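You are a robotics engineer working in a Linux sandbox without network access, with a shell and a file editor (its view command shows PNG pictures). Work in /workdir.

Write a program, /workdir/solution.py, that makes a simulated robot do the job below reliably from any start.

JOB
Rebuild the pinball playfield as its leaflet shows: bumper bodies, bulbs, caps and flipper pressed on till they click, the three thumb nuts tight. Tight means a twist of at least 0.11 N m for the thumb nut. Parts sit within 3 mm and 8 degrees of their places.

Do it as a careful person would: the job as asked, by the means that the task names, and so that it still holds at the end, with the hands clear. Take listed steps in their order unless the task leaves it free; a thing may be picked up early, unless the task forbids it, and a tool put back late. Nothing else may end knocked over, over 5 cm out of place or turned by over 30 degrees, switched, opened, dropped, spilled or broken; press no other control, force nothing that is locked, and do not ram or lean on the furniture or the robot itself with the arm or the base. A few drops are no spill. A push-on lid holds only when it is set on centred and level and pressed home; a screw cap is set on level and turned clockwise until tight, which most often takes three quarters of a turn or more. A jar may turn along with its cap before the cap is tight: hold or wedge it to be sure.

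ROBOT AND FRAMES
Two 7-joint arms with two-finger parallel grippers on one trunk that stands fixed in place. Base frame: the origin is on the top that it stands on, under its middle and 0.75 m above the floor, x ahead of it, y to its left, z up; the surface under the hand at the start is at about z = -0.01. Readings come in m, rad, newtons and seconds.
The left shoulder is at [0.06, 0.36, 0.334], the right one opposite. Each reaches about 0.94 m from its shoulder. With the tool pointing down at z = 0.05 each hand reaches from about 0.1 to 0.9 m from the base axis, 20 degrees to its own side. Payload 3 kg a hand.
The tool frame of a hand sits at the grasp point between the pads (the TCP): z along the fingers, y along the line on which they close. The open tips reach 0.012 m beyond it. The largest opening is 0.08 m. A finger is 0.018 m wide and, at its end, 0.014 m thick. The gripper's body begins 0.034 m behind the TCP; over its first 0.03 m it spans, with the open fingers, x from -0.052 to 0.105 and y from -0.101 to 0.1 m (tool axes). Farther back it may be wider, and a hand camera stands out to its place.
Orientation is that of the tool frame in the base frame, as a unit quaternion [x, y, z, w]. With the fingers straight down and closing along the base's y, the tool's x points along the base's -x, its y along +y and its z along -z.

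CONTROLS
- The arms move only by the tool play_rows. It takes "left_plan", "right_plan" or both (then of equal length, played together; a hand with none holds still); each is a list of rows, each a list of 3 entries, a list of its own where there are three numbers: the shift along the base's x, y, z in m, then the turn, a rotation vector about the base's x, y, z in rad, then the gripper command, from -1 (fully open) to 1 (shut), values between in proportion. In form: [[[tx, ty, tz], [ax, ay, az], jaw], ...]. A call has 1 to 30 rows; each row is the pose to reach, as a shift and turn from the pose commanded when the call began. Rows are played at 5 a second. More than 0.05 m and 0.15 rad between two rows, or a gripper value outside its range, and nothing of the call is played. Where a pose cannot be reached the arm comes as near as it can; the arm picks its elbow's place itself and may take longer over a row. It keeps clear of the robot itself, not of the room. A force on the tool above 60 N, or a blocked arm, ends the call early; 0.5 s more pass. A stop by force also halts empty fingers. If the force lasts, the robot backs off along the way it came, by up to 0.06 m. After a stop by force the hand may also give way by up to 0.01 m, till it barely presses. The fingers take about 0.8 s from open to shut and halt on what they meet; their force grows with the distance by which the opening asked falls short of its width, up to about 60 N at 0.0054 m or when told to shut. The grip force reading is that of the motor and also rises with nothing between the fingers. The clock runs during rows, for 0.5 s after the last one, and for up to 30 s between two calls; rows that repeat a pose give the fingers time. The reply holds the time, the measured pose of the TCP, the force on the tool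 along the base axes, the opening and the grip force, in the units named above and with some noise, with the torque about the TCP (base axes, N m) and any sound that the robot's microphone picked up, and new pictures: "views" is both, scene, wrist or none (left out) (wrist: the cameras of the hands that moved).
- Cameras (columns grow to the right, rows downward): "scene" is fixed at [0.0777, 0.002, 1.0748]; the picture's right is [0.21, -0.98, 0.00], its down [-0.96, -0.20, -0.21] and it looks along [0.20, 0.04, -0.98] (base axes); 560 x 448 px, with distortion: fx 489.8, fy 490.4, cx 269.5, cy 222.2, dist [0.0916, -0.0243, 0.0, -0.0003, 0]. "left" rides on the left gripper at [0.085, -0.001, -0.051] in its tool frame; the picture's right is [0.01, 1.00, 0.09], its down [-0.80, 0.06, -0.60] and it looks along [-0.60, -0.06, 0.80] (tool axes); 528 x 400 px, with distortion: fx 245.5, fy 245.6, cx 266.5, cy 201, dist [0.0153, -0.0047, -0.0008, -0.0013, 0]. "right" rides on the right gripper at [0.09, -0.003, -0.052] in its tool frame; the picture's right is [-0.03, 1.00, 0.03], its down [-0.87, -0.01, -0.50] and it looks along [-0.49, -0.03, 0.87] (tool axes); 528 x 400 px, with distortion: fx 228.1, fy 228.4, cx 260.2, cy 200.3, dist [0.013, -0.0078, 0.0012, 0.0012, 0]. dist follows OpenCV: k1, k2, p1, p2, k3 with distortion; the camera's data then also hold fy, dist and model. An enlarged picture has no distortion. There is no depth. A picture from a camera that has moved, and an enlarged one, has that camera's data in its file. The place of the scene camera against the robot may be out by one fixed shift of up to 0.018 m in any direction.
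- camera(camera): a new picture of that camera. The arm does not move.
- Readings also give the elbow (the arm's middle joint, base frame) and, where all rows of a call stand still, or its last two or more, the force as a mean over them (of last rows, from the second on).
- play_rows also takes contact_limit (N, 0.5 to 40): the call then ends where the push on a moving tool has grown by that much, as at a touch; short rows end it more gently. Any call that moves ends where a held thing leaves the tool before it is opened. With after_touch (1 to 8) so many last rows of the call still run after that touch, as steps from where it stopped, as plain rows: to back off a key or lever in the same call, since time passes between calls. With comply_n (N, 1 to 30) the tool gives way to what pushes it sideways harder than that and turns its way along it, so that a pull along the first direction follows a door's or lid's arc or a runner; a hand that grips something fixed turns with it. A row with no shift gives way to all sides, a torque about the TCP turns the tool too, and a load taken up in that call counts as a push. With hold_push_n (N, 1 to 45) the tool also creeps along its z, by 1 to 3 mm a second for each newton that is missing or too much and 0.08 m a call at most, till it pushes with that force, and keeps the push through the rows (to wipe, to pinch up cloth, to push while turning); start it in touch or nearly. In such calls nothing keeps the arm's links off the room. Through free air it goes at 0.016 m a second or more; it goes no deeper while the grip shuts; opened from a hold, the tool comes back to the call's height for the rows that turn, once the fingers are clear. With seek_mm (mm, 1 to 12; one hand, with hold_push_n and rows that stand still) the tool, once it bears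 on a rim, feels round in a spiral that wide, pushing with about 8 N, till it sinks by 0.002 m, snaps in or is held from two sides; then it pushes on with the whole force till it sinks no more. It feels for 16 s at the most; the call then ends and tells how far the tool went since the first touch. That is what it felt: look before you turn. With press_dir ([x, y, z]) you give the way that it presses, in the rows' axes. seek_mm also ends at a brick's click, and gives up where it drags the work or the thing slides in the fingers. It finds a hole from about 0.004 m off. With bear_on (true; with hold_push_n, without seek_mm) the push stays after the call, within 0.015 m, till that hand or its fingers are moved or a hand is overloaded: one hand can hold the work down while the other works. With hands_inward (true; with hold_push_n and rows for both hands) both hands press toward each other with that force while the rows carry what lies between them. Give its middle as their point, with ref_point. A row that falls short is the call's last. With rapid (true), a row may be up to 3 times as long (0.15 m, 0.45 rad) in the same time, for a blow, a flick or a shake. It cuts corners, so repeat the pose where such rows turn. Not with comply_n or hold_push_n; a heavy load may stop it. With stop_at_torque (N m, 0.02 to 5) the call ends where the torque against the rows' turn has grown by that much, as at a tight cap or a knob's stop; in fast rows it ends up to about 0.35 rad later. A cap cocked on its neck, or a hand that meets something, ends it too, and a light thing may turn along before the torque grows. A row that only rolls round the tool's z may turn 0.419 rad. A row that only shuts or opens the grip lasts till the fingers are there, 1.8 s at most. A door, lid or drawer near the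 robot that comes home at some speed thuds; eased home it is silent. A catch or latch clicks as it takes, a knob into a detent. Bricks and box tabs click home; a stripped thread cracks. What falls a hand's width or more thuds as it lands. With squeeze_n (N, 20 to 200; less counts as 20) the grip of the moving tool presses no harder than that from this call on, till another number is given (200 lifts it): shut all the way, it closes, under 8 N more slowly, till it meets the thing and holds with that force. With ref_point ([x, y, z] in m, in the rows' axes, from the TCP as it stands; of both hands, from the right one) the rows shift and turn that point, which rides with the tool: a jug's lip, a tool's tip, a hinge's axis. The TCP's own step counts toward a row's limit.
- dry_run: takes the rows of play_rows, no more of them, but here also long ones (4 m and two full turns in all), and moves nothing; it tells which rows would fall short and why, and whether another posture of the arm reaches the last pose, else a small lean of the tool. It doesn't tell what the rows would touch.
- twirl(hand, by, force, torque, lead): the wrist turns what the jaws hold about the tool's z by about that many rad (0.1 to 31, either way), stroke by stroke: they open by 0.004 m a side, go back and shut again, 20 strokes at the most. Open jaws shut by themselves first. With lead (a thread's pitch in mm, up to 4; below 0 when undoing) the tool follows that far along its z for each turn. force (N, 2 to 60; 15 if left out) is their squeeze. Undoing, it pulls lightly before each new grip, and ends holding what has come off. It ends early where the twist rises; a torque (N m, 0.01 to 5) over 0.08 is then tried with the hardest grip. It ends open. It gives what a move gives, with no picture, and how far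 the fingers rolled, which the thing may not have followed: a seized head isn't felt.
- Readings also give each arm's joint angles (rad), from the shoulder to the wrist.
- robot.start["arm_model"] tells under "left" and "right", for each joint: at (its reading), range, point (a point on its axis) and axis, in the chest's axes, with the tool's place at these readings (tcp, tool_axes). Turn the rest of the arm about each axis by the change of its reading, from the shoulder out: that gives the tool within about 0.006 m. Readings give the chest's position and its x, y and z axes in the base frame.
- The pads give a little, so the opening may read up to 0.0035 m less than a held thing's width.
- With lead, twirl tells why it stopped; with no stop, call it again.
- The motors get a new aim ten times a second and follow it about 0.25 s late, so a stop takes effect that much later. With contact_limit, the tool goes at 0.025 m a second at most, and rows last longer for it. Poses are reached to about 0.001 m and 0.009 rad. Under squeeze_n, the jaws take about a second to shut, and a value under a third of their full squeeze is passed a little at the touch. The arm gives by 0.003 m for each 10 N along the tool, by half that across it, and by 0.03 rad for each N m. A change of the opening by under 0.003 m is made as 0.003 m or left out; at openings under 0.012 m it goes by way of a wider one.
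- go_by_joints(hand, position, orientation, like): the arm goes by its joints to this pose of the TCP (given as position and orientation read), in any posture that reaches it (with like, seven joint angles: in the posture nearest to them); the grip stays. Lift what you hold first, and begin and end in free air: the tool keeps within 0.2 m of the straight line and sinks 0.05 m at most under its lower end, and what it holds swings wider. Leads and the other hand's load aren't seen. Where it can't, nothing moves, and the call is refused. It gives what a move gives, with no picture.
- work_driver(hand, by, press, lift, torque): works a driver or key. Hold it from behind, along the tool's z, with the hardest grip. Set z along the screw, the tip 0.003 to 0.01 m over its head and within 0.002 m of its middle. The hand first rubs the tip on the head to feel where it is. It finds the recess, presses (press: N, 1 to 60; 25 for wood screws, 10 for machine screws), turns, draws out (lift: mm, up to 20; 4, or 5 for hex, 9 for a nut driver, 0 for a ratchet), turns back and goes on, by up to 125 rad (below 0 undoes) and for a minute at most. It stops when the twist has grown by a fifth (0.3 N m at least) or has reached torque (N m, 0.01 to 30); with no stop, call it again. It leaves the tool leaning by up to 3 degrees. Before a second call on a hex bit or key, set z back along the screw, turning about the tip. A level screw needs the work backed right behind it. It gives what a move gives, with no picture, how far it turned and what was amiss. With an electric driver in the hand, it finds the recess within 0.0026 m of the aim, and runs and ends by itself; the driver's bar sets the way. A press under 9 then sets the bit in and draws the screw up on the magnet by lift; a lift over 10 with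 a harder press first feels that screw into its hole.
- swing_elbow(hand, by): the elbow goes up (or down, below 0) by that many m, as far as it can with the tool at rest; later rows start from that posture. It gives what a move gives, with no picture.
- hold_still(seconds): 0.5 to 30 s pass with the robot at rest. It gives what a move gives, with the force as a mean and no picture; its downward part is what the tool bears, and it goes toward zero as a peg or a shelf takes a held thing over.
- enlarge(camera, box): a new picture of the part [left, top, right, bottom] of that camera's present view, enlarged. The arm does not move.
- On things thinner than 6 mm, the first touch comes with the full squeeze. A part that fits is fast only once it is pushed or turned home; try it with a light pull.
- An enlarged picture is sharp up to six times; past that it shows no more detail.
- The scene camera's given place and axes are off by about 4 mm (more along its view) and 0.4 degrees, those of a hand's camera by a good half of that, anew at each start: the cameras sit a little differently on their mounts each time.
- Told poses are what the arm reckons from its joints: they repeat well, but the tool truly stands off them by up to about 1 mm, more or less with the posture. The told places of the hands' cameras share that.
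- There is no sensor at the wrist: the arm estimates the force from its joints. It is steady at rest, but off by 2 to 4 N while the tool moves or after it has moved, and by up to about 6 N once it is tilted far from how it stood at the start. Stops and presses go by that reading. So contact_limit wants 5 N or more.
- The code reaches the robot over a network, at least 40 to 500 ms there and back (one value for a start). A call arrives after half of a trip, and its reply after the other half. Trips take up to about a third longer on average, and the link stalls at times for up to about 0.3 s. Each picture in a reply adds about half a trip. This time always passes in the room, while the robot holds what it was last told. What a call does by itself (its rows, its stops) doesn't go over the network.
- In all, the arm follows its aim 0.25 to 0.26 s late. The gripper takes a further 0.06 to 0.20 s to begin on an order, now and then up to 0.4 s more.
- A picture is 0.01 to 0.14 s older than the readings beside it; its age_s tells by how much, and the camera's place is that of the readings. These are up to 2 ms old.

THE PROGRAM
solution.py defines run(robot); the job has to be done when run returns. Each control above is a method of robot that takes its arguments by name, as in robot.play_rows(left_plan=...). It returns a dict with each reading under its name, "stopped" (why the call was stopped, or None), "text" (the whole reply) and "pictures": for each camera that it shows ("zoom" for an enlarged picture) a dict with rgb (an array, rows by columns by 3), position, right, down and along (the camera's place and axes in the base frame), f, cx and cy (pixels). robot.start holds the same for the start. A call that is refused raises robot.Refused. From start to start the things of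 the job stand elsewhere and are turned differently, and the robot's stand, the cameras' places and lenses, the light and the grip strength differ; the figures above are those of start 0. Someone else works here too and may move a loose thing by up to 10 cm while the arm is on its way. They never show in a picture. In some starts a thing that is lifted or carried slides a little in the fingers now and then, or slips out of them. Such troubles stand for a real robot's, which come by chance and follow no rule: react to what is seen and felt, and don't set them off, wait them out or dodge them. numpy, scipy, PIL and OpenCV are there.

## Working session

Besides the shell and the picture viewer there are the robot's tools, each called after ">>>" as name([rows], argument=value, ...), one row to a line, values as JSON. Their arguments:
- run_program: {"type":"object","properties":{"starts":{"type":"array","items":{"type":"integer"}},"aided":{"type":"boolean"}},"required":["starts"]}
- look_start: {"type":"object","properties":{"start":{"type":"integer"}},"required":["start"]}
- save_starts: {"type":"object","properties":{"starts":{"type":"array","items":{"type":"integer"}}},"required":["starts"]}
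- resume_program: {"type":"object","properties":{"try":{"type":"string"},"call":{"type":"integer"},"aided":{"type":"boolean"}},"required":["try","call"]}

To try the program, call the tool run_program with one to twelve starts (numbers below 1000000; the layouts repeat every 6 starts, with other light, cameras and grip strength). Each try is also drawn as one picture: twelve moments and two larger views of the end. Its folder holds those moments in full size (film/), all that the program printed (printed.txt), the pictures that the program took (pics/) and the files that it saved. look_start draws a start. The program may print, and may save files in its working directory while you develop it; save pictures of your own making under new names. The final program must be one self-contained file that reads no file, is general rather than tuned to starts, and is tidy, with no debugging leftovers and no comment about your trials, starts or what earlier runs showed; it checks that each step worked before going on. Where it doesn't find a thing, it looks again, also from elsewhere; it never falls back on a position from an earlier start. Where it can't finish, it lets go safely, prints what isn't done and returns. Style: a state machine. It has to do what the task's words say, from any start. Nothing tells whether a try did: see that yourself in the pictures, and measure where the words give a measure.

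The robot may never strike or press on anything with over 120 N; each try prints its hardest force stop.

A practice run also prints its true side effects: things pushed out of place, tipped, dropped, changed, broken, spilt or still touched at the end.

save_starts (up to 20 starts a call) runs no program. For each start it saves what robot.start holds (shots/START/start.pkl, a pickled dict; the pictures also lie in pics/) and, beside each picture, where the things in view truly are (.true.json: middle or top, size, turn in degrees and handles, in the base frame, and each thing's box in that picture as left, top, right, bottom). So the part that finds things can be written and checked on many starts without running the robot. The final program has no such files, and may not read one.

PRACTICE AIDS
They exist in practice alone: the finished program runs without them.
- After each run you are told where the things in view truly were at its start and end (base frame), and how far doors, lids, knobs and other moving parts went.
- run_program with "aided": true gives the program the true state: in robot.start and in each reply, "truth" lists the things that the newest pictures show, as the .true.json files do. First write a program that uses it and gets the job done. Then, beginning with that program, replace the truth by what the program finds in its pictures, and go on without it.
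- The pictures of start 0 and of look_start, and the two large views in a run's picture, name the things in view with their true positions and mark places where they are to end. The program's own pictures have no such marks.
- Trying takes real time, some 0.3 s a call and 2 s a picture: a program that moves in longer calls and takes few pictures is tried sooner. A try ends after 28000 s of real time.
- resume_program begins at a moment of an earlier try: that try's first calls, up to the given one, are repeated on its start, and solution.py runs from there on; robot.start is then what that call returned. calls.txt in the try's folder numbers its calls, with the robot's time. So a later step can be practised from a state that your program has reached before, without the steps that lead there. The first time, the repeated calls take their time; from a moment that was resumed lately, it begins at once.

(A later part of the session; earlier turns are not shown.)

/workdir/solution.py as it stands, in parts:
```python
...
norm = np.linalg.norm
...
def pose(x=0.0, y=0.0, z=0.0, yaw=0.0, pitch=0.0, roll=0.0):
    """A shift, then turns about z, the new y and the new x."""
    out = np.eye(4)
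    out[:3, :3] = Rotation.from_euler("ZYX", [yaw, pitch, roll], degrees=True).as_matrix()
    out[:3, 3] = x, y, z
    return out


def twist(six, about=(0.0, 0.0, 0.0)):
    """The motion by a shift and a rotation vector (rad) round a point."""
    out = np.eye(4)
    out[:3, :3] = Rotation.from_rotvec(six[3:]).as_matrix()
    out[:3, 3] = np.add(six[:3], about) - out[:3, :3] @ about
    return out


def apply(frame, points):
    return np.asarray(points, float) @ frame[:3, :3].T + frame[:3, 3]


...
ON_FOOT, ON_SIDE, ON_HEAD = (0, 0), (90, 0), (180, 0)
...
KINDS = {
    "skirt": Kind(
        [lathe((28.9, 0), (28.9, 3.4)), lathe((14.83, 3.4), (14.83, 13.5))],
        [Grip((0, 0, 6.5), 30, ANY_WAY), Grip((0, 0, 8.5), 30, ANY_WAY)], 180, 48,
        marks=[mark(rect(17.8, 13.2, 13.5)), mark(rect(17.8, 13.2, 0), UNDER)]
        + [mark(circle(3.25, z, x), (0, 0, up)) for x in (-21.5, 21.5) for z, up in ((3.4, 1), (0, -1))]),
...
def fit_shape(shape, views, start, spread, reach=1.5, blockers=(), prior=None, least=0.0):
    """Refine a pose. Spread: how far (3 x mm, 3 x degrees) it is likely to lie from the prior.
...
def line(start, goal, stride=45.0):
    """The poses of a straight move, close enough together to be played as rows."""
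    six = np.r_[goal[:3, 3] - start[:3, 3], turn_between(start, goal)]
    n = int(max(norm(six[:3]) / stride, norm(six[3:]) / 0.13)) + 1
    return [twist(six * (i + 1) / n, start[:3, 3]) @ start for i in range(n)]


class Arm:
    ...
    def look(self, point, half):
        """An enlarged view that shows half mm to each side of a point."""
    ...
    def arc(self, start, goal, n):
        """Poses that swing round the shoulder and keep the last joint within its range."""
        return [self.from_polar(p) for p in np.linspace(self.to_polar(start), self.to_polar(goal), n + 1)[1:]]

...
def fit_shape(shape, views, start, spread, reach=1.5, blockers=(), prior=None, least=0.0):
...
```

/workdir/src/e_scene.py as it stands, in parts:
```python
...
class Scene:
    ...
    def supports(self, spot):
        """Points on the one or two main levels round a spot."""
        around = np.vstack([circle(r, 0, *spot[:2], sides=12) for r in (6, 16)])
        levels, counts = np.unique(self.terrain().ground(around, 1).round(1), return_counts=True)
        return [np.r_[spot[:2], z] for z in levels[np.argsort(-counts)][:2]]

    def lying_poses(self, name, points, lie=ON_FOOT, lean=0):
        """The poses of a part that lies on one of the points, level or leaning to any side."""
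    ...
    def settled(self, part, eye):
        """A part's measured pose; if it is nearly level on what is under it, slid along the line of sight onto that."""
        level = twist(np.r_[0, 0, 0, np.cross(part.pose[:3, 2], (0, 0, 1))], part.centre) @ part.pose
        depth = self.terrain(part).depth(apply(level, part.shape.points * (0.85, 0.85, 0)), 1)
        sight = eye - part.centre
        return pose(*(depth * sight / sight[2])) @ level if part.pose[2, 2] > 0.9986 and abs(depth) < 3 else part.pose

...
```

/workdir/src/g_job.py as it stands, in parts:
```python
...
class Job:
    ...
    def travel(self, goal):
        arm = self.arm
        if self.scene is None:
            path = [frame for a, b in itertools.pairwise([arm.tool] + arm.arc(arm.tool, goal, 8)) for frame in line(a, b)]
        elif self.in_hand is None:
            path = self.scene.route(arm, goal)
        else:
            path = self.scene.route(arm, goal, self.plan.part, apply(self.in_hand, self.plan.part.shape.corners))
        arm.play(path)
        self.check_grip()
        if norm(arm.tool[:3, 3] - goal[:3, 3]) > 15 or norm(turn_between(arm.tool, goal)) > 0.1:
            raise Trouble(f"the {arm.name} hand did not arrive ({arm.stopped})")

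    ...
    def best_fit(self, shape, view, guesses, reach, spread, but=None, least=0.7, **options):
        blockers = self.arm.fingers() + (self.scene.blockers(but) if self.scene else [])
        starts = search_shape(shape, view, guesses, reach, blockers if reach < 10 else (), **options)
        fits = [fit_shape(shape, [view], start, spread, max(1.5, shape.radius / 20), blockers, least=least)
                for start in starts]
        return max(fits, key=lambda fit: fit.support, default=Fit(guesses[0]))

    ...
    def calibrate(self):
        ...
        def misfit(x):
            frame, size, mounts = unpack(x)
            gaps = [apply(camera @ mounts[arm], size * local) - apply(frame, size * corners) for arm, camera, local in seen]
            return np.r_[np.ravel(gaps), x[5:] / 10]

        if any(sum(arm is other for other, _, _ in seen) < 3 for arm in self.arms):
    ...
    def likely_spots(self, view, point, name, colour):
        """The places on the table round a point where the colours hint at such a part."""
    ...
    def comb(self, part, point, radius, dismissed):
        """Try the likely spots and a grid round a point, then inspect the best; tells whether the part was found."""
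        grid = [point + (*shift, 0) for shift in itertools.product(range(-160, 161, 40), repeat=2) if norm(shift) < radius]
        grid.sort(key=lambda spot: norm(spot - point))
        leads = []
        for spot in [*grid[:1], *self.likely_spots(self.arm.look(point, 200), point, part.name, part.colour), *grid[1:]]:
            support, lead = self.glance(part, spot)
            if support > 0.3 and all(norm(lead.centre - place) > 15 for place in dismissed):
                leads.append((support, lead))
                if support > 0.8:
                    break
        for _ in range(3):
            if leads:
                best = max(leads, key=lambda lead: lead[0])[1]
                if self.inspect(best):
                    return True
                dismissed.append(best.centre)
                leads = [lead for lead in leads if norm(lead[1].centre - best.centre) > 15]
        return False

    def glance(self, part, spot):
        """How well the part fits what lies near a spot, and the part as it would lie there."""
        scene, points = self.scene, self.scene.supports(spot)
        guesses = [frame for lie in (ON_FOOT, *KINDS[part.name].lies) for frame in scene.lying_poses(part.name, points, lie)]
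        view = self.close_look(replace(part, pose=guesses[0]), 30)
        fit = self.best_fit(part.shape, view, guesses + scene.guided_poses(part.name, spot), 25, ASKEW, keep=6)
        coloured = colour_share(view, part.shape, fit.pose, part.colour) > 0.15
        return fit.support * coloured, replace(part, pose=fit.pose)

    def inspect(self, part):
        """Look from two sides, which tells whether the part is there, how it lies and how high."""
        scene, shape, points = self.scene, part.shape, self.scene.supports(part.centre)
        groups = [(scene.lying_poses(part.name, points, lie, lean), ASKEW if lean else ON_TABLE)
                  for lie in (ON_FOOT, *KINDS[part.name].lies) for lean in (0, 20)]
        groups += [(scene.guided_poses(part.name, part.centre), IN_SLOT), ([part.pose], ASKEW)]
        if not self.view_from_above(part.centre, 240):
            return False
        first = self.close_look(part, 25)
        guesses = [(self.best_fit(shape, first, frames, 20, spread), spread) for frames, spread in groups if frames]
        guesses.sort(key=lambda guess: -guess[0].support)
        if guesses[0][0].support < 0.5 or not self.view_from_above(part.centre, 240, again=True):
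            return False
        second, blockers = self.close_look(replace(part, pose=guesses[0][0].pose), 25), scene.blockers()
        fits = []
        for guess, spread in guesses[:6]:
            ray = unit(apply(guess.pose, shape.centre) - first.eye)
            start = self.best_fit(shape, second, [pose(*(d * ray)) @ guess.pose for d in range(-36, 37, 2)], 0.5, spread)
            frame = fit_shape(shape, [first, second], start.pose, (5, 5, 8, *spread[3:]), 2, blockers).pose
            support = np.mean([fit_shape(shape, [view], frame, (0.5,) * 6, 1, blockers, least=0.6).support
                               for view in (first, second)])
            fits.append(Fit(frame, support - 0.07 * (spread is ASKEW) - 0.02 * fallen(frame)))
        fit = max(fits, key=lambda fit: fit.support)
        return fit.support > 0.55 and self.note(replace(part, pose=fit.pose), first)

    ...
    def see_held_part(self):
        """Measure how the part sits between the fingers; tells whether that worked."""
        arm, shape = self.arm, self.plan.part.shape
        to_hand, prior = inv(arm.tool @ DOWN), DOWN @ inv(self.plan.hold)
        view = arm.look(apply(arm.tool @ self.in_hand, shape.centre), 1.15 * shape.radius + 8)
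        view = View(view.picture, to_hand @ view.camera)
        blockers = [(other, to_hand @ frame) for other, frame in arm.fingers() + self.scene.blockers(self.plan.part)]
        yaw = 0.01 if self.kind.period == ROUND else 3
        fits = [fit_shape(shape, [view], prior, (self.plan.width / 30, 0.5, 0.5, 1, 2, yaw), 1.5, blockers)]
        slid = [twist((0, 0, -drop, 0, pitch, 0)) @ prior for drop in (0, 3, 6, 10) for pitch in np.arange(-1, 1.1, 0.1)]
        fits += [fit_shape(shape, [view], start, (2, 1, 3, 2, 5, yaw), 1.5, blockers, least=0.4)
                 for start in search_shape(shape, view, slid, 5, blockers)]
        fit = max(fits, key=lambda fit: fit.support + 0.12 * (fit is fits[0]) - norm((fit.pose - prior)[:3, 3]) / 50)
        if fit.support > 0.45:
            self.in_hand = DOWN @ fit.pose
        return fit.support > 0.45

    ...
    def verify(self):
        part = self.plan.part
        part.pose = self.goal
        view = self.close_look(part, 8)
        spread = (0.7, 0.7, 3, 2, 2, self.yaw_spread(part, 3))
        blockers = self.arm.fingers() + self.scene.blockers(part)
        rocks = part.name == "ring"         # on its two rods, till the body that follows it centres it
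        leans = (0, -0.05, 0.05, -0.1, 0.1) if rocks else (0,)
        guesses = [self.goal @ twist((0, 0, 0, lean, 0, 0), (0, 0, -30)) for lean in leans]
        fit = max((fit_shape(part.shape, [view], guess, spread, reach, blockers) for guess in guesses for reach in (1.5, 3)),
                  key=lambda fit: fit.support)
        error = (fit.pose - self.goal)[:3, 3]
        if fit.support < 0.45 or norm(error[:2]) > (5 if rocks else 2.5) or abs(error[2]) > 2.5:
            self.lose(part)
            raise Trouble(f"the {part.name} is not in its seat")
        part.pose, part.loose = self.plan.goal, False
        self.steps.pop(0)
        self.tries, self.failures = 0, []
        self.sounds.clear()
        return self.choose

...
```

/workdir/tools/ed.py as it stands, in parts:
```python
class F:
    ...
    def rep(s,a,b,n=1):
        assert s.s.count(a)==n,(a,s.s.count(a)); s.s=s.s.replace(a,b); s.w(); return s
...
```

```bash
cd /workdir; cat src/a_geom.py src/c_vision.py; sed -n 283,296p src/g_job.py
```

```text
import itertools
import re
from dataclasses import dataclass, field, replace
from functools import cached_property

import cv2
import numpy as np
from scipy.optimize import least_squares
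from scipy.spatial import ConvexHull
from scipy.spatial.transform import Rotation

inv = np.linalg.inv
norm = np.linalg.norm


# ---------------------------------------------------------------------------
# Poses: 4 x 4 matrices, in millimetres and degrees
# ---------------------------------------------------------------------------

def pose(x=0.0, y=0.0, z=0.0, yaw=0.0, pitch=0.0, roll=0.0):
    """A shift, then turns about z, the new y and the new x."""
    out = np.eye(4)
    out[:3, :3] = Rotation.from_euler("ZYX", [yaw, pitch, roll], degrees=True).as_matrix()
    out[:3, 3] = x, y, z
    return out


def twist(six, about=(0.0, 0.0, 0.0)):
    """The motion by a shift and a rotation vector (rad) round a point."""
    out = np.eye(4)
    out[:3, :3] = Rotation.from_rotvec(six[3:]).as_matrix()
    out[:3, 3] = np.add(six[:3], about) - out[:3, :3] @ about
    return out


def apply(frame, points):
    return np.asarray(points, float) @ frame[:3, :3].T + frame[:3, 3]


def turn_between(a, b):
    """The rotation vector (rad) that turns pose a into pose b."""
    return Rotation.from_matrix(b[:3, :3] @ a[:3, :3].T).as_rotvec()


def yaw_of(frame):
    return np.degrees(np.arctan2(frame[1, 0], frame[0, 0]))


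def fallen(frame):
    """Whether a pose is nearer to lying, or to standing on its head, than to upright."""
    return frame[2, 2] < 0.7


def wrap(angle, period=360.0):
    return (angle + period / 2) % period - period / 2


def unit(vectors):
    return vectors / np.maximum(norm(vectors, axis=-1, keepdims=True), 1e-9)


# ---------------------------------------------------------------------------
# Shapes
# ---------------------------------------------------------------------------

def polygon(corners, z):
    return np.array([(x, y, z) for x, y in corners], float)


def circle(r, z, x=0.0, y=0.0, sides=36):
    a = np.arange(sides) * 2 * np.pi / sides
    return polygon(zip(x + r * np.cos(a), y + r * np.sin(a)), z)


def rect(w, d, z, x=0.0, y=0.0):
    return polygon([(x + i * w / 2, y + j * d / 2) for i, j in ((-1, -1), (1, -1), (1, 1), (-1, 1))], z)


def lathe(*profile, at=(0.0, 0.0)):
    """A solid is a stack of rings; this one is turned from (radius, height) pairs."""
    return [circle(r, z, *at) for r, z in profile]


def block(w, d, bottom, top, at=(0.0, 0.0)):
    return [rect(w, d, bottom, *at), rect(w, d, top, *at)]


def mark(line, normal=(0, 0, 1), closed=True):
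    """A line printed on a face."""
    return (np.vstack([line, line[:1]]) if closed else line), normal


class Shape:
    """Solids and printed marks, sampled into the edges that a camera can see."""

    def __init__(self, solids, marks=(), scale=1.0):
        self.solids = [np.array(s) * scale for s in solids]
        self.corners = np.vstack([s.reshape(-1, 3) for s in self.solids])
        low, high = self.corners.min(0), self.corners.max(0)
        self.centre, self.radius, self.top = (low + high) / 2, (high - low).max() / 2, high[2]
        self.hulls = [np.unique(ConvexHull(s.reshape(-1, 3)).equations.round(3), axis=0) for s in self.solids]
        edges, triangles = [], []
        for rings in self.solids:
            ends = np.repeat(rings[[0, -1]].mean(1, keepdims=True), rings.shape[1], 1)
            a = np.concatenate([ends[:1], rings, ends[1:]])
            b = np.roll(a, -1, 1)
            n = unit(np.cross(b[1:] - a[:-1], a[1:] - b[:-1]))
            edges += [np.stack([a[1:-1], b[1:-1], n[:-1], n[1:]], 2),
                      np.stack([a[1:-2], a[2:-1], n[1:-1], np.roll(n[1:-1], 1, 1)], 2)]
            triangles += [np.stack([a[1:-1], b[1:-1], b[2:]], 2), np.stack([a[:-2], b[1:-1], a[1:-1]], 2)]
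        self.triangles = np.vstack([t.reshape(-1, 3, 3) for t in triangles])
        edges = [e.reshape(-1, 4, 3) for e in edges]
        sharp = [(e[:, 2] * e[:, 3]).sum(1) < 0.85 for e in edges]
        for line, normal in marks:
            n = np.tile(normal, (len(line) - 1, 1))
            edges.append(np.stack([line[:-1] * scale, line[1:] * scale, n, n], 1))
            sharp.append(np.ones(len(n), bool))
        a, b, left, right = np.vstack(edges).transpose(1, 0, 2)
        lengths = norm(b - a, axis=1)
        ends = np.cumsum(lengths)
        along = np.arange(0, ends[-1], self.radius ** 0.5 / 3.5)[1:]
        i = np.searchsorted(ends, along)
        self.points = b[i] + (a - b)[i] * ((ends[i] - along) / lengths[i])[:, None]
        self.tangents, self.sides, self.sharp = unit(b - a)[i], (left[i], right[i]), np.concatenate(sharp)[i]

    def resting(self, point, turn, lie=(0, 0)):
        """The pose with the middle over a point and the lowest corner level with it.

        The lie tells what points up before the turn: by its angle from the shape's z, and round it.
        """
        frame = turn @ pose(pitch=-lie[0]) @ pose(yaw=-lie[1])
        x, y, _ = apply(frame, self.centre)
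        return pose(*np.subtract(point, (x, y, apply(frame, self.corners)[:, 2].min()))) @ frame

    def visible(self, frame, eye, blockers=()):
        """Which edge points show from the eye; blockers are (shape, pose) pairs."""
        local = apply(inv(frame), eye)
        sight = unit(local - self.points)
        left, right = ((n * sight).sum(1) for n in self.sides)
        i = np.flatnonzero((left * right < 0) | (self.sharp & (np.maximum(left, right) > 0.1)))
        a, b, c = (self.triangles - local).transpose(1, 0, 2)
        volume = (a * np.cross(b, c)).sum(1)
        front = volume < -1e-3
        rays = self.points[i] + 0.05 * (self.sides[0][i] + self.sides[1][i]) - local
        u, v, w = (rays @ (np.cross(p, q)[front] / volume[front, None]).T for p, q in ((b, c), (c, a), (a, b)))
        i = i[~((u >= 0) & (v >= 0) & (w >= 0) & (u + v + w > 1 + 0.5 / norm(local))).any(1)]
        return i[~hidden(apply(frame, self.points[i]), eye, blockers)]


def hidden(points, eye, blockers):
    """Which of the points lie behind one of the blockers, as seen from the eye."""
    out = np.zeros(len(points), bool)
    for shape, frame in blockers:
        local = apply(inv(frame), eye)
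        rays = apply(inv(frame), points) - local
        near = np.flatnonzero(norm(np.cross(unit(rays), shape.centre - local), axis=1) < 1.8 * shape.radius)
        for planes in shape.hulls if len(near) else ():
            rate = rays[near] @ planes[:, :3].T + 1e-9
            cut = (0.4 - planes[:, :3] @ local - planes[:, 3]) / rate
            enter, leave = np.where(rate < 0, cut, 0).max(1), np.where(rate > 0, cut, 1).min(1)
            out[near] |= np.maximum(enter, 0) < np.minimum(leave, 1)
    return out


# ---------------------------------------------------------------------------
# Vision: shapes are fitted to the edges in the pictures
# ---------------------------------------------------------------------------

def gradient_tensor(rgb, blur):
    """Per pixel gx*gx, 2*gx*gy and gy*gy over the colours, in units of the grain."""
    image = cv2.GaussianBlur(rgb.astype(np.float32), (0, 0), blur)
    gx, gy = (cv2.Scharr(image, -1, *order) / 32 for order in ((1, 0), (0, 1)))
    tensor = np.dstack([(gx * gx).sum(2), 2 * (gx * gy).sum(2), (gy * gy).sum(2)])
    return tensor / np.clip(9 * np.percentile(tensor[..., 0] + tensor[..., 2], 30), 2.0, 30.0)


class View:
    """A picture without distortion, and the pose of its camera."""

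    def __init__(self, picture, camera):
        self.picture, self.camera, self.eye = picture, camera, camera[:3, 3]
        self.rgb, self.f = picture["rgb"], picture["f"]
        self.middle = np.array([picture["cx"], picture["cy"]])
        self.size = np.array(self.rgb.shape[1::-1])
        self.tensor = gradient_tensor(self.rgb, 0.9)

    def project(self, points):
        local = apply(inv(self.camera), points)
        return self.middle + self.f * local[..., :2] / np.maximum(local[..., 2:], 1.0)

    def shows(self, pixels, border=3):
        return ((pixels > border) & (pixels < self.size - 1 - border)).all(-1)

    def pixels_per_mm(self, point):
        return self.f / max(apply(inv(self.camera), point)[2], 30.0)

    def on_level(self, pixels, z):
        """Where the rays through the pixels meet the height z."""
        flat = (np.asarray(pixels) - self.middle) / self.f
        rays = flat @ self.camera[:3, :2].T + self.camera[:3, 2]
        return self.eye + rays * (z - self.eye[2]) / np.minimum(rays[..., 2:], -0.05)

    def outline(self, shape, frame, blockers=()):
        """A shape's visible edge points, their pixels and the edges' normals in the picture."""
        i = shape.visible(frame, self.eye, blockers)
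        points = apply(frame, shape.points[i])
        pixels = self.project(points)
        along = self.project(points + shape.tangents[i] @ frame[:3, :3].T) - pixels
        keep = self.shows(pixels) & (norm(along, axis=1) > 0.25 * self.f / norm(points - self.eye, axis=1))
        return points[keep], pixels[keep], unit(along[keep, ::-1] * (1, -1))

    def silhouette(self, things):
        """A mask of the pixels that these (shape, pose) pairs cover."""
        mask = np.zeros(self.rgb.shape[:2], np.uint8)
        for shape, frame in things:
            for solid in shape.solids:
                pixels = self.project(apply(frame, solid.reshape(-1, 3))).clip(-9999, 9999)
                cv2.fillConvexPoly(mask, cv2.convexHull(pixels.round().astype(np.int32)), 1)
        return mask

    def nearest_edges(self, pixels, normals, reach):
        """How far along each normal the likeliest edge lies (NaN where there is none)."""
        steps = np.arange(-reach - 0.5, reach + 0.75, 0.5)
        at = (pixels[:, None] + steps[:, None] * normals[:, None]).astype(np.float32)
        tensor = cv2.remap(self.tensor, at, None, cv2.INTER_CUBIC)
        x, y = normals.T
        across = (tensor * np.stack([x * x, x * y, y * y], 1)[:, None]).sum(2)
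        g = np.sqrt(np.maximum(across, 0))
        aligned = (across > 0.8 * (tensor[..., 0] + tensor[..., 2])) & (g > 1)
        peak = aligned[:, 1:-1] & (g[:, 1:-1] >= g[:, :-2]) & (g[:, 1:-1] > g[:, 2:])
        score = peak * g[:, 1:-1] ** 0.4 * np.exp(-1.5 * (steps[1:-1] / reach) ** 2)
        best, rows = score.argmax(1) + 1, np.arange(len(pixels))
        a, b, c = g[rows, best - 1], g[rows, best], g[rows, best + 1]
        offsets = steps[best] + 0.25 * (a - c) / np.minimum(a - 2 * b + c, -1e-6)
        return np.where(peak.any(1), offsets, np.nan)


@dataclass
class Fit:
    pose: np.ndarray
    support: float = 0.0    # the share of the shape's visible edges that the pictures bear out


def fit_shape(shape, views, start, spread, reach=1.5, blockers=(), prior=None, least=0.0):
    """Refine a pose. Spread: how far (3 x mm, 3 x degrees) it is likely to lie from the prior.

    If less than the share `least` of the shape is in sight, that counts against the fit.
    """
    prior = start if prior is None else prior
    doubt_of_size = 0.05 / shape.radius
    stiffness = 1 / np.r_[spread[:3], np.radians(spread[3:]), doubt_of_size] ** 2
    frame = start
    for share in (1, 1, 0.7, 0.5, 0.35, 0.25, 0.2):
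        centre = apply(frame, shape.centre)
        slopes, gaps, widths = [], [], []
        for view in views:
            points, pixels, normals = view.outline(shape, frame, blockers)
            if len(points) < 8:
                continue
            zoom = view.pixels_per_mm(points.mean(0))
            window, noise = max(2.5, share * reach * zoom), np.hypot(0.4, 0.07 * zoom)
            local = apply(inv(view.camera), points)
            slope = np.c_[normals, -(normals * local[:, :2]).sum(1) / local[:, 2]] * view.f / local[:, 2:]
            slope, lever = slope @ view.camera[:3, :3].T, points - centre
            slopes.append(np.c_[slope, np.cross(lever, slope), (lever * slope).sum(1)] / noise)
            gaps.append(view.nearest_edges(pixels, normals, window) / noise)
            widths.append(np.full(len(points), max(1.0, window / 4 / noise)))
        if not gaps:
            return Fit(frame)
        found = np.isfinite(np.concatenate(gaps))
        slopes, gaps, widths = (np.concatenate(x)[found] for x in (slopes, gaps, widths))
        pull = np.r_[apply(prior, shape.centre) - centre, turn_between(frame, prior), 0]
        step = np.zeros(7)
        for soft in (3, 2, 1, 1, 1):
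            weights = 20 * len(views) / len(found) / (1 + ((gaps - slopes @ step) / widths / soft) ** 2)
            step = np.linalg.solve((slopes.T * weights) @ slopes + np.diag(stiffness),
                                   slopes.T @ (weights * gaps) + stiffness * pull)
        frame = twist(step[:6], centre) @ frame
    unblocked = sum(len(shape.visible(frame, view.eye)) for view in views)
    return Fit(frame, (abs(gaps - slopes @ step) < 2.5).sum() / max(len(found), least * unblocked))


def search_shape(shape, view, guesses, reach, blockers=(), detail=28, keep=4):
    """Slide each guessed pose over the picture, by up to reach mm; return those that match best.

    The picture is shrunk till the shape has a radius of `detail` pixels.
    """
    zoom = view.pixels_per_mm(apply(guesses[0], shape.centre))
    shrink = min(1.0, detail / (shape.radius * zoom))
    small = cv2.resize(view.rgb, None, fx=shrink, fy=shrink, interpolation=cv2.INTER_AREA)
    tensor = gradient_tensor(small, 0.6)
    energy = tensor[..., 0] + tensor[..., 2] + 1e-6
    span = int(reach * zoom * shrink) + 1
    maps = []
    for a in np.arange(12) * np.pi / 12:
        across = tensor @ np.float32([np.cos(a) ** 2, np.cos(a) * np.sin(a), np.sin(a) ** 2])
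        match = ((across / energy) ** 4 - 0.27) * energy / (energy + 3)
        maps.append(np.pad(cv2.GaussianBlur(match, (0, 0), 0.6), span + 1))
    windows = np.lib.stride_tricks.sliding_window_view(np.array(maps), (2 * span + 1,) * 2, (1, 2))
    ranked = []
    for guess in guesses:
        _, pixels, normals = view.outline(shape, guess, blockers)
        if len(pixels) < 10:
            continue
        cols, rows = np.round((pixels + 0.5) * shrink + 0.5).astype(int).T
        bins = np.round(np.arctan2(normals[:, 1], normals[:, 0]) * 12 / np.pi).astype(int) % 12
        score = windows[bins, rows, cols].sum(0) / (len(pixels) + 40)
        centre = apply(guess, shape.centre)
        for _ in range(1 if len(guesses) > keep else keep):
            _, best, _, where = cv2.minMaxLoc(score)
            cv2.circle(score, where, 3, -1.0, -1)
            moved = view.on_level(view.project(centre) + (np.array(where) - span) / shrink, centre[2])
            ranked.append((best, pose(*(moved - centre)) @ guess))
    return [frame for _, frame in sorted(ranked, key=lambda r: -r[0])[:keep]]


# middle hue, hue tolerance, least saturation
HUES = {"yellow": (56, 14, 0.3), "red": (0, 22, 0.55), "blue": (220, 25, 0.35), "purple": (275, 30, 0.3),
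        "green": (140, 40, 0.35), "orange": (20, 18, 0.45), "brass": (40, 25, 0.4)}
METALS = ("brass", "chrome")


def colour_mask(rgb, colour):
    hue, saturation, value = cv2.split(cv2.cvtColor(rgb.astype(np.float32) / 255, cv2.COLOR_RGB2HSV))
    if colour in HUES:
        middle, tolerance, least = HUES[colour]
        return (abs(wrap(hue - middle)) < tolerance) & (saturation > least) & (value > 0.08)
    return (saturation < 0.3) & (value > (0.6 if colour == "white" else 0.1))


def colour_share(view, shape, frame, colour):
    """How much of a shape's silhouette has this colour."""
    inside = view.silhouette([(shape, frame)]) > 0
    return (colour_mask(view.rgb, colour) & inside).sum() / max(inside.sum(), 1)


def likely_pixels(view, colour, radius, known):
    """Where, outside the known things, a part of this colour and radius may be; the likeliest first."""
    free = cv2.dilate(view.silhouette(known), np.ones((9, 9), np.uint8)) == 0
    if colour in METALS:
        # Metal mirrors the table, so go by edges of all directions close together.
        tensor = view.tensor * (free / (view.tensor[..., 0] + view.tensor[..., 2] + 8))[..., None]
        xx, xy, yy = cv2.split(cv2.GaussianBlur(tensor, (0, 0), 0.8 * radius))
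        score = (xx + yy - np.hypot(xx - yy, xy)) * radius / 12
    else:
        rgb = cv2.GaussianBlur(view.rgb, (0, 0), 1.0)
        ground = cv2.resize(cv2.medianBlur(np.ascontiguousarray(rgb[::4, ::4]), 41), tuple(view.size))
        mask = np.float32(free & colour_mask(rgb, colour) & (norm(np.float32(rgb) - ground, axis=2) > 28))
        score = cv2.GaussianBlur(mask, (0, 0), 0.6 * radius) - cv2.GaussianBlur(mask, (0, 0), 1.8 * radius)
    rows, cols = np.nonzero((score == cv2.dilate(score, np.ones((15, 15), np.uint8))) & (score > 0.08))
    return [(cols[i], rows[i]) for i in np.argsort(-score[rows, cols])]


            return True
        in_sight = view.outline(part.shape, prior, self.arm.fingers() + self.scene.blockers(part))[0]
        return len(in_sight) < 0.4 * len(part.shape.visible(prior, view.eye))

    @staticmethod
    def yaw_spread(part, spread):
        """From above, nothing shows how a round part that stands on end is turned."""
        is_round = KINDS[part.name].period == ROUND or (part.name == "ring" and not fallen(part.pose))
        return 0.01 if is_round and abs(part.pose[2, 2]) > 0.99 else spread

    def search(self, zones, wanted, look, again=False):
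        spots = [self.scene.on_board((*zone, -BOARD_HEIGHT))[:3, 3] for zone in zones]
        while spots and wanted():
            spots.sort(key=lambda spot: -norm(spot[:2] - self.arm.tool[:2, 3]))
```

```bash
cd /workdir; awk 'length>120{print FILENAME": "FNR": "length}' src/[0a-y]_*.py; cat tools/build.py; python3 -m pyflakes --version; python3 -m pylint --version 2>&1 | head -1
```

```text
src/e_scene.py: 117: 121
src/g_job.py: 63: 122
src/g_job.py: 170: 124
src/g_job.py: 335: 123
src/g_job.py: 338: 121
src/g_job.py: 356: 125
src/g_job.py: 379: 121
src/g_job.py: 501: 121
src/g_job.py: 657: 125
#!/usr/bin/env python3
"""build.py [final] [hook=file] [resume=run:call]"""
import sys,glob,re,pickle,zlib,base64
a=dict(x.split('=') if '=' in x else (x,1) for x in sys.argv[1:])
src=''.join(open(f).read() for f in sorted(glob.glob('/workdir/src/[0a-y]_*.py')))
if 'final' not in a:
    job=src[src.index('class Job'):]
    defs=set(re.findall(r'    def (\w+)\(self\):',job))-set(re.findall(r'@property\n    def (\w+)',job))
    states=sorted(d for d in defs if re.search(r'self\.%s\b(?!\()'%d,job))
    res=''
    if 'resume' in a:
        run,n=a['resume'].split(':'); res=base64.b64encode(zlib.compress(pickle.dumps(pickle.load(open(glob.glob(f'/workdir/runs/{run}*/dbg.pkl')[0],'rb'))['snaps'][int(n)]))).decode()
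    src+=f'\n_STATES={states}\n_RESUME="{res}"\n'+(open(a['hook']).read() if 'hook' in a else 'def _HOOK(job): pass\n')+open('/workdir/src/z_debug.py').read()
open('/workdir/solution.py','w').write(src); print(len(src.split('\n')),'lines')
python3.13: No module named pylint
python3.13: No module named pyflakes
```

```bash
cd /workdir; grep -nE "fit#[0-9]+ (leaflet|playfield)" runs/022_start22/log.txt | head -16 | cut -c1-80 | tail -5; python3 tools/rv.py 022_22 3r 12r cols=2
```

```text
46:    fit#11 playfield 0.94 [372.01  57.83  33.31 -91.51  -0.11   0.24] d [-0. 
52:    fit#12 leaflet 0.95 [565.94 105.8  -15.78 -93.19  -0.08  -0.53] d [21.04 
166:    fit#50 playfield 0.83 [370.79  55.01  31.21 -91.57  -0.01  -0.04] d [-0.
214:    fit#56 playfield 0.74 [370.93  55.25  31.51 -91.59   0.02  -0.  ] d [-0.
260:    fit#62 playfield 0.78 [370.8   55.22  31.22 -91.53   0.03  -0.03] d [-0.
```

View /tmp/v.png

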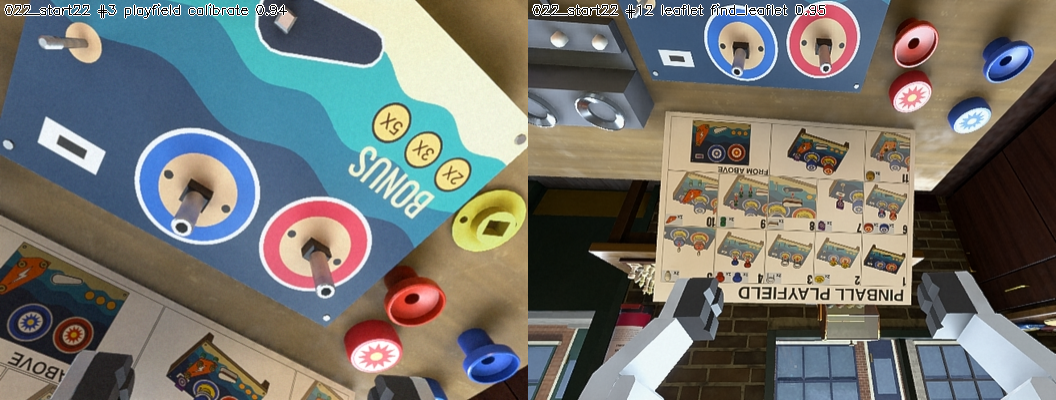

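View /workdir/runs/022_start22/film.png

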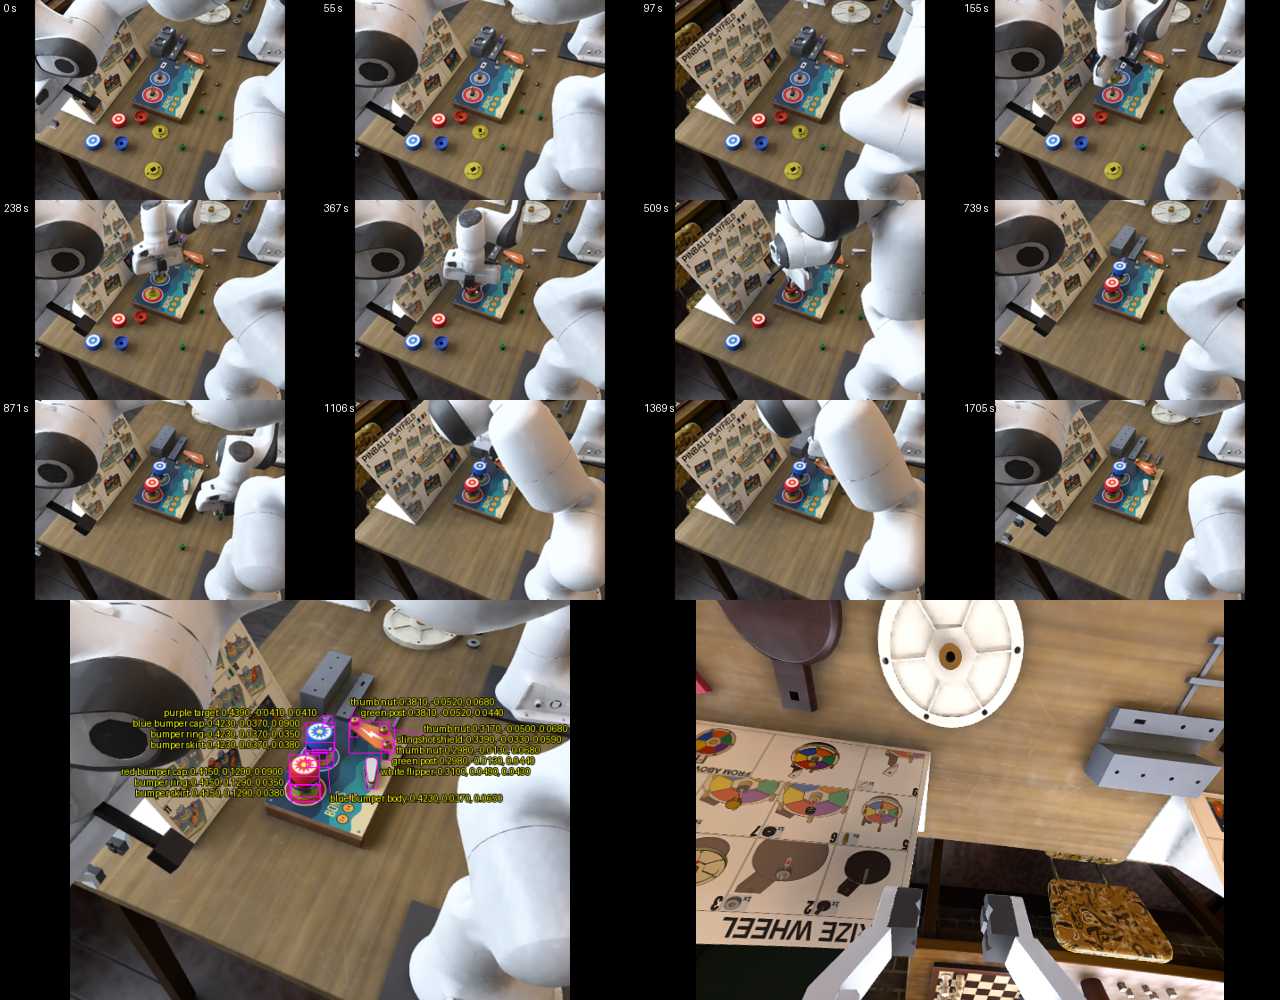

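```bash
cd /workdir/tools; cat > t_.py <<'E'
from ed import F
F('e_scene.py').rep('''"""A part's measured pose; if it is nearly level on what is under it, slid along the line of sight onto that."""''',
 '''"""A part's measured pose; if it lies nearly flat on something, slid along the line of sight onto that."""''')
g=F('g_job.py')
g.rep("""            path = [frame for a, b in itertools.pairwise([arm.tool] + arm.arc(arm.tool, goal, 8)) for frame in line(a, b)]
""","""            knots = [arm.tool] + arm.arc(arm.tool, goal, 8)
            path = [frame for a, b in zip(knots, knots[1:]) for frame in line(a, b)]
""")
g.rep("""            gaps = [apply(camera @ mounts[arm], size * local) - apply(frame, size * corners) for arm, camera, local in seen]
""","""            gaps = [apply(camera @ mounts[arm], size * local) - apply(frame, size * corners)
                    for arm, camera, local in seen]
""")
g.rep("""        grid = [point + (*shift, 0) for shift in itertools.product(range(-160, 161, 40), repeat=2) if norm(shift) < radius]
        grid.sort(key=lambda spot: norm(spot - point))
        leads = []
        for spot in [*grid[:1], *self.likely_spots(self.arm.look(point, 200), point, part.name, part.colour), *grid[1:]]:
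""","""        shifts = sorted(itertools.product(range(-160, 161, 40), repeat=2), key=norm)
        grid = [point + (*shift, 0) for shift in shifts if norm(shift) < radius]
        likely = self.likely_spots(self.arm.look(point, 200), point, part.name, part.colour)
        leads = []
        for spot in [*grid[:1], *likely, *grid[1:]]:
""")
g.rep("                if support > 0.8:\n","                if support > 0.77:\n")
g.rep("""        scene, points = self.scene, self.scene.supports(spot)
        guesses = [frame for lie in (ON_FOOT, *KINDS[part.name].lies) for frame in scene.lying_poses(part.name, points, lie)]
""","""        scene, points, lies = self.scene, self.scene.supports(spot), (ON_FOOT, *KINDS[part.name].lies)
        guesses = [frame for lie in lies for frame in scene.lying_poses(part.name, points, lie)]
""")
g.rep("""            start = self.best_fit(shape, second, [pose(*(d * ray)) @ guess.pose for d in range(-36, 37, 2)], 0.5, spread)
""","""            along_ray = [pose(*(shift * ray)) @ guess.pose for shift in range(-36, 37, 2)]
            start = self.best_fit(shape, second, along_ray, 0.5, spread)
""")
g.rep("""        slid = [twist((0, 0, -drop, 0, pitch, 0)) @ prior for drop in (0, 3, 6, 10) for pitch in np.arange(-1, 1.1, 0.1)]
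""","""        slid = [twist((0, 0, -drop, 0, pitch, 0)) @ prior
                for drop in (0, 3, 6, 10) for pitch in np.arange(-1, 1.1, 0.1)]
""")
g.rep("""        fit = max((fit_shape(part.shape, [view], guess, spread, reach, blockers) for guess in guesses for reach in (1.5, 3)),
                  key=lambda fit: fit.support)
""","""        fits = [fit_shape(part.shape, [view], guess, spread, reach, blockers)
                for guess in guesses for reach in (1.5, 3)]
        fit = max(fits, key=lambda fit: fit.support)
""")
E
python3 t_.py; cd ..; awk 'length>120{print FILENAME": "FNR": "length}' src/[0a-y]_*.py; python3 tools/build.py; python3 -c "import ast;ast.parse(open('solution.py').read())"
```

```text
src/e_scene.py: 117: 121
1931 lines
```

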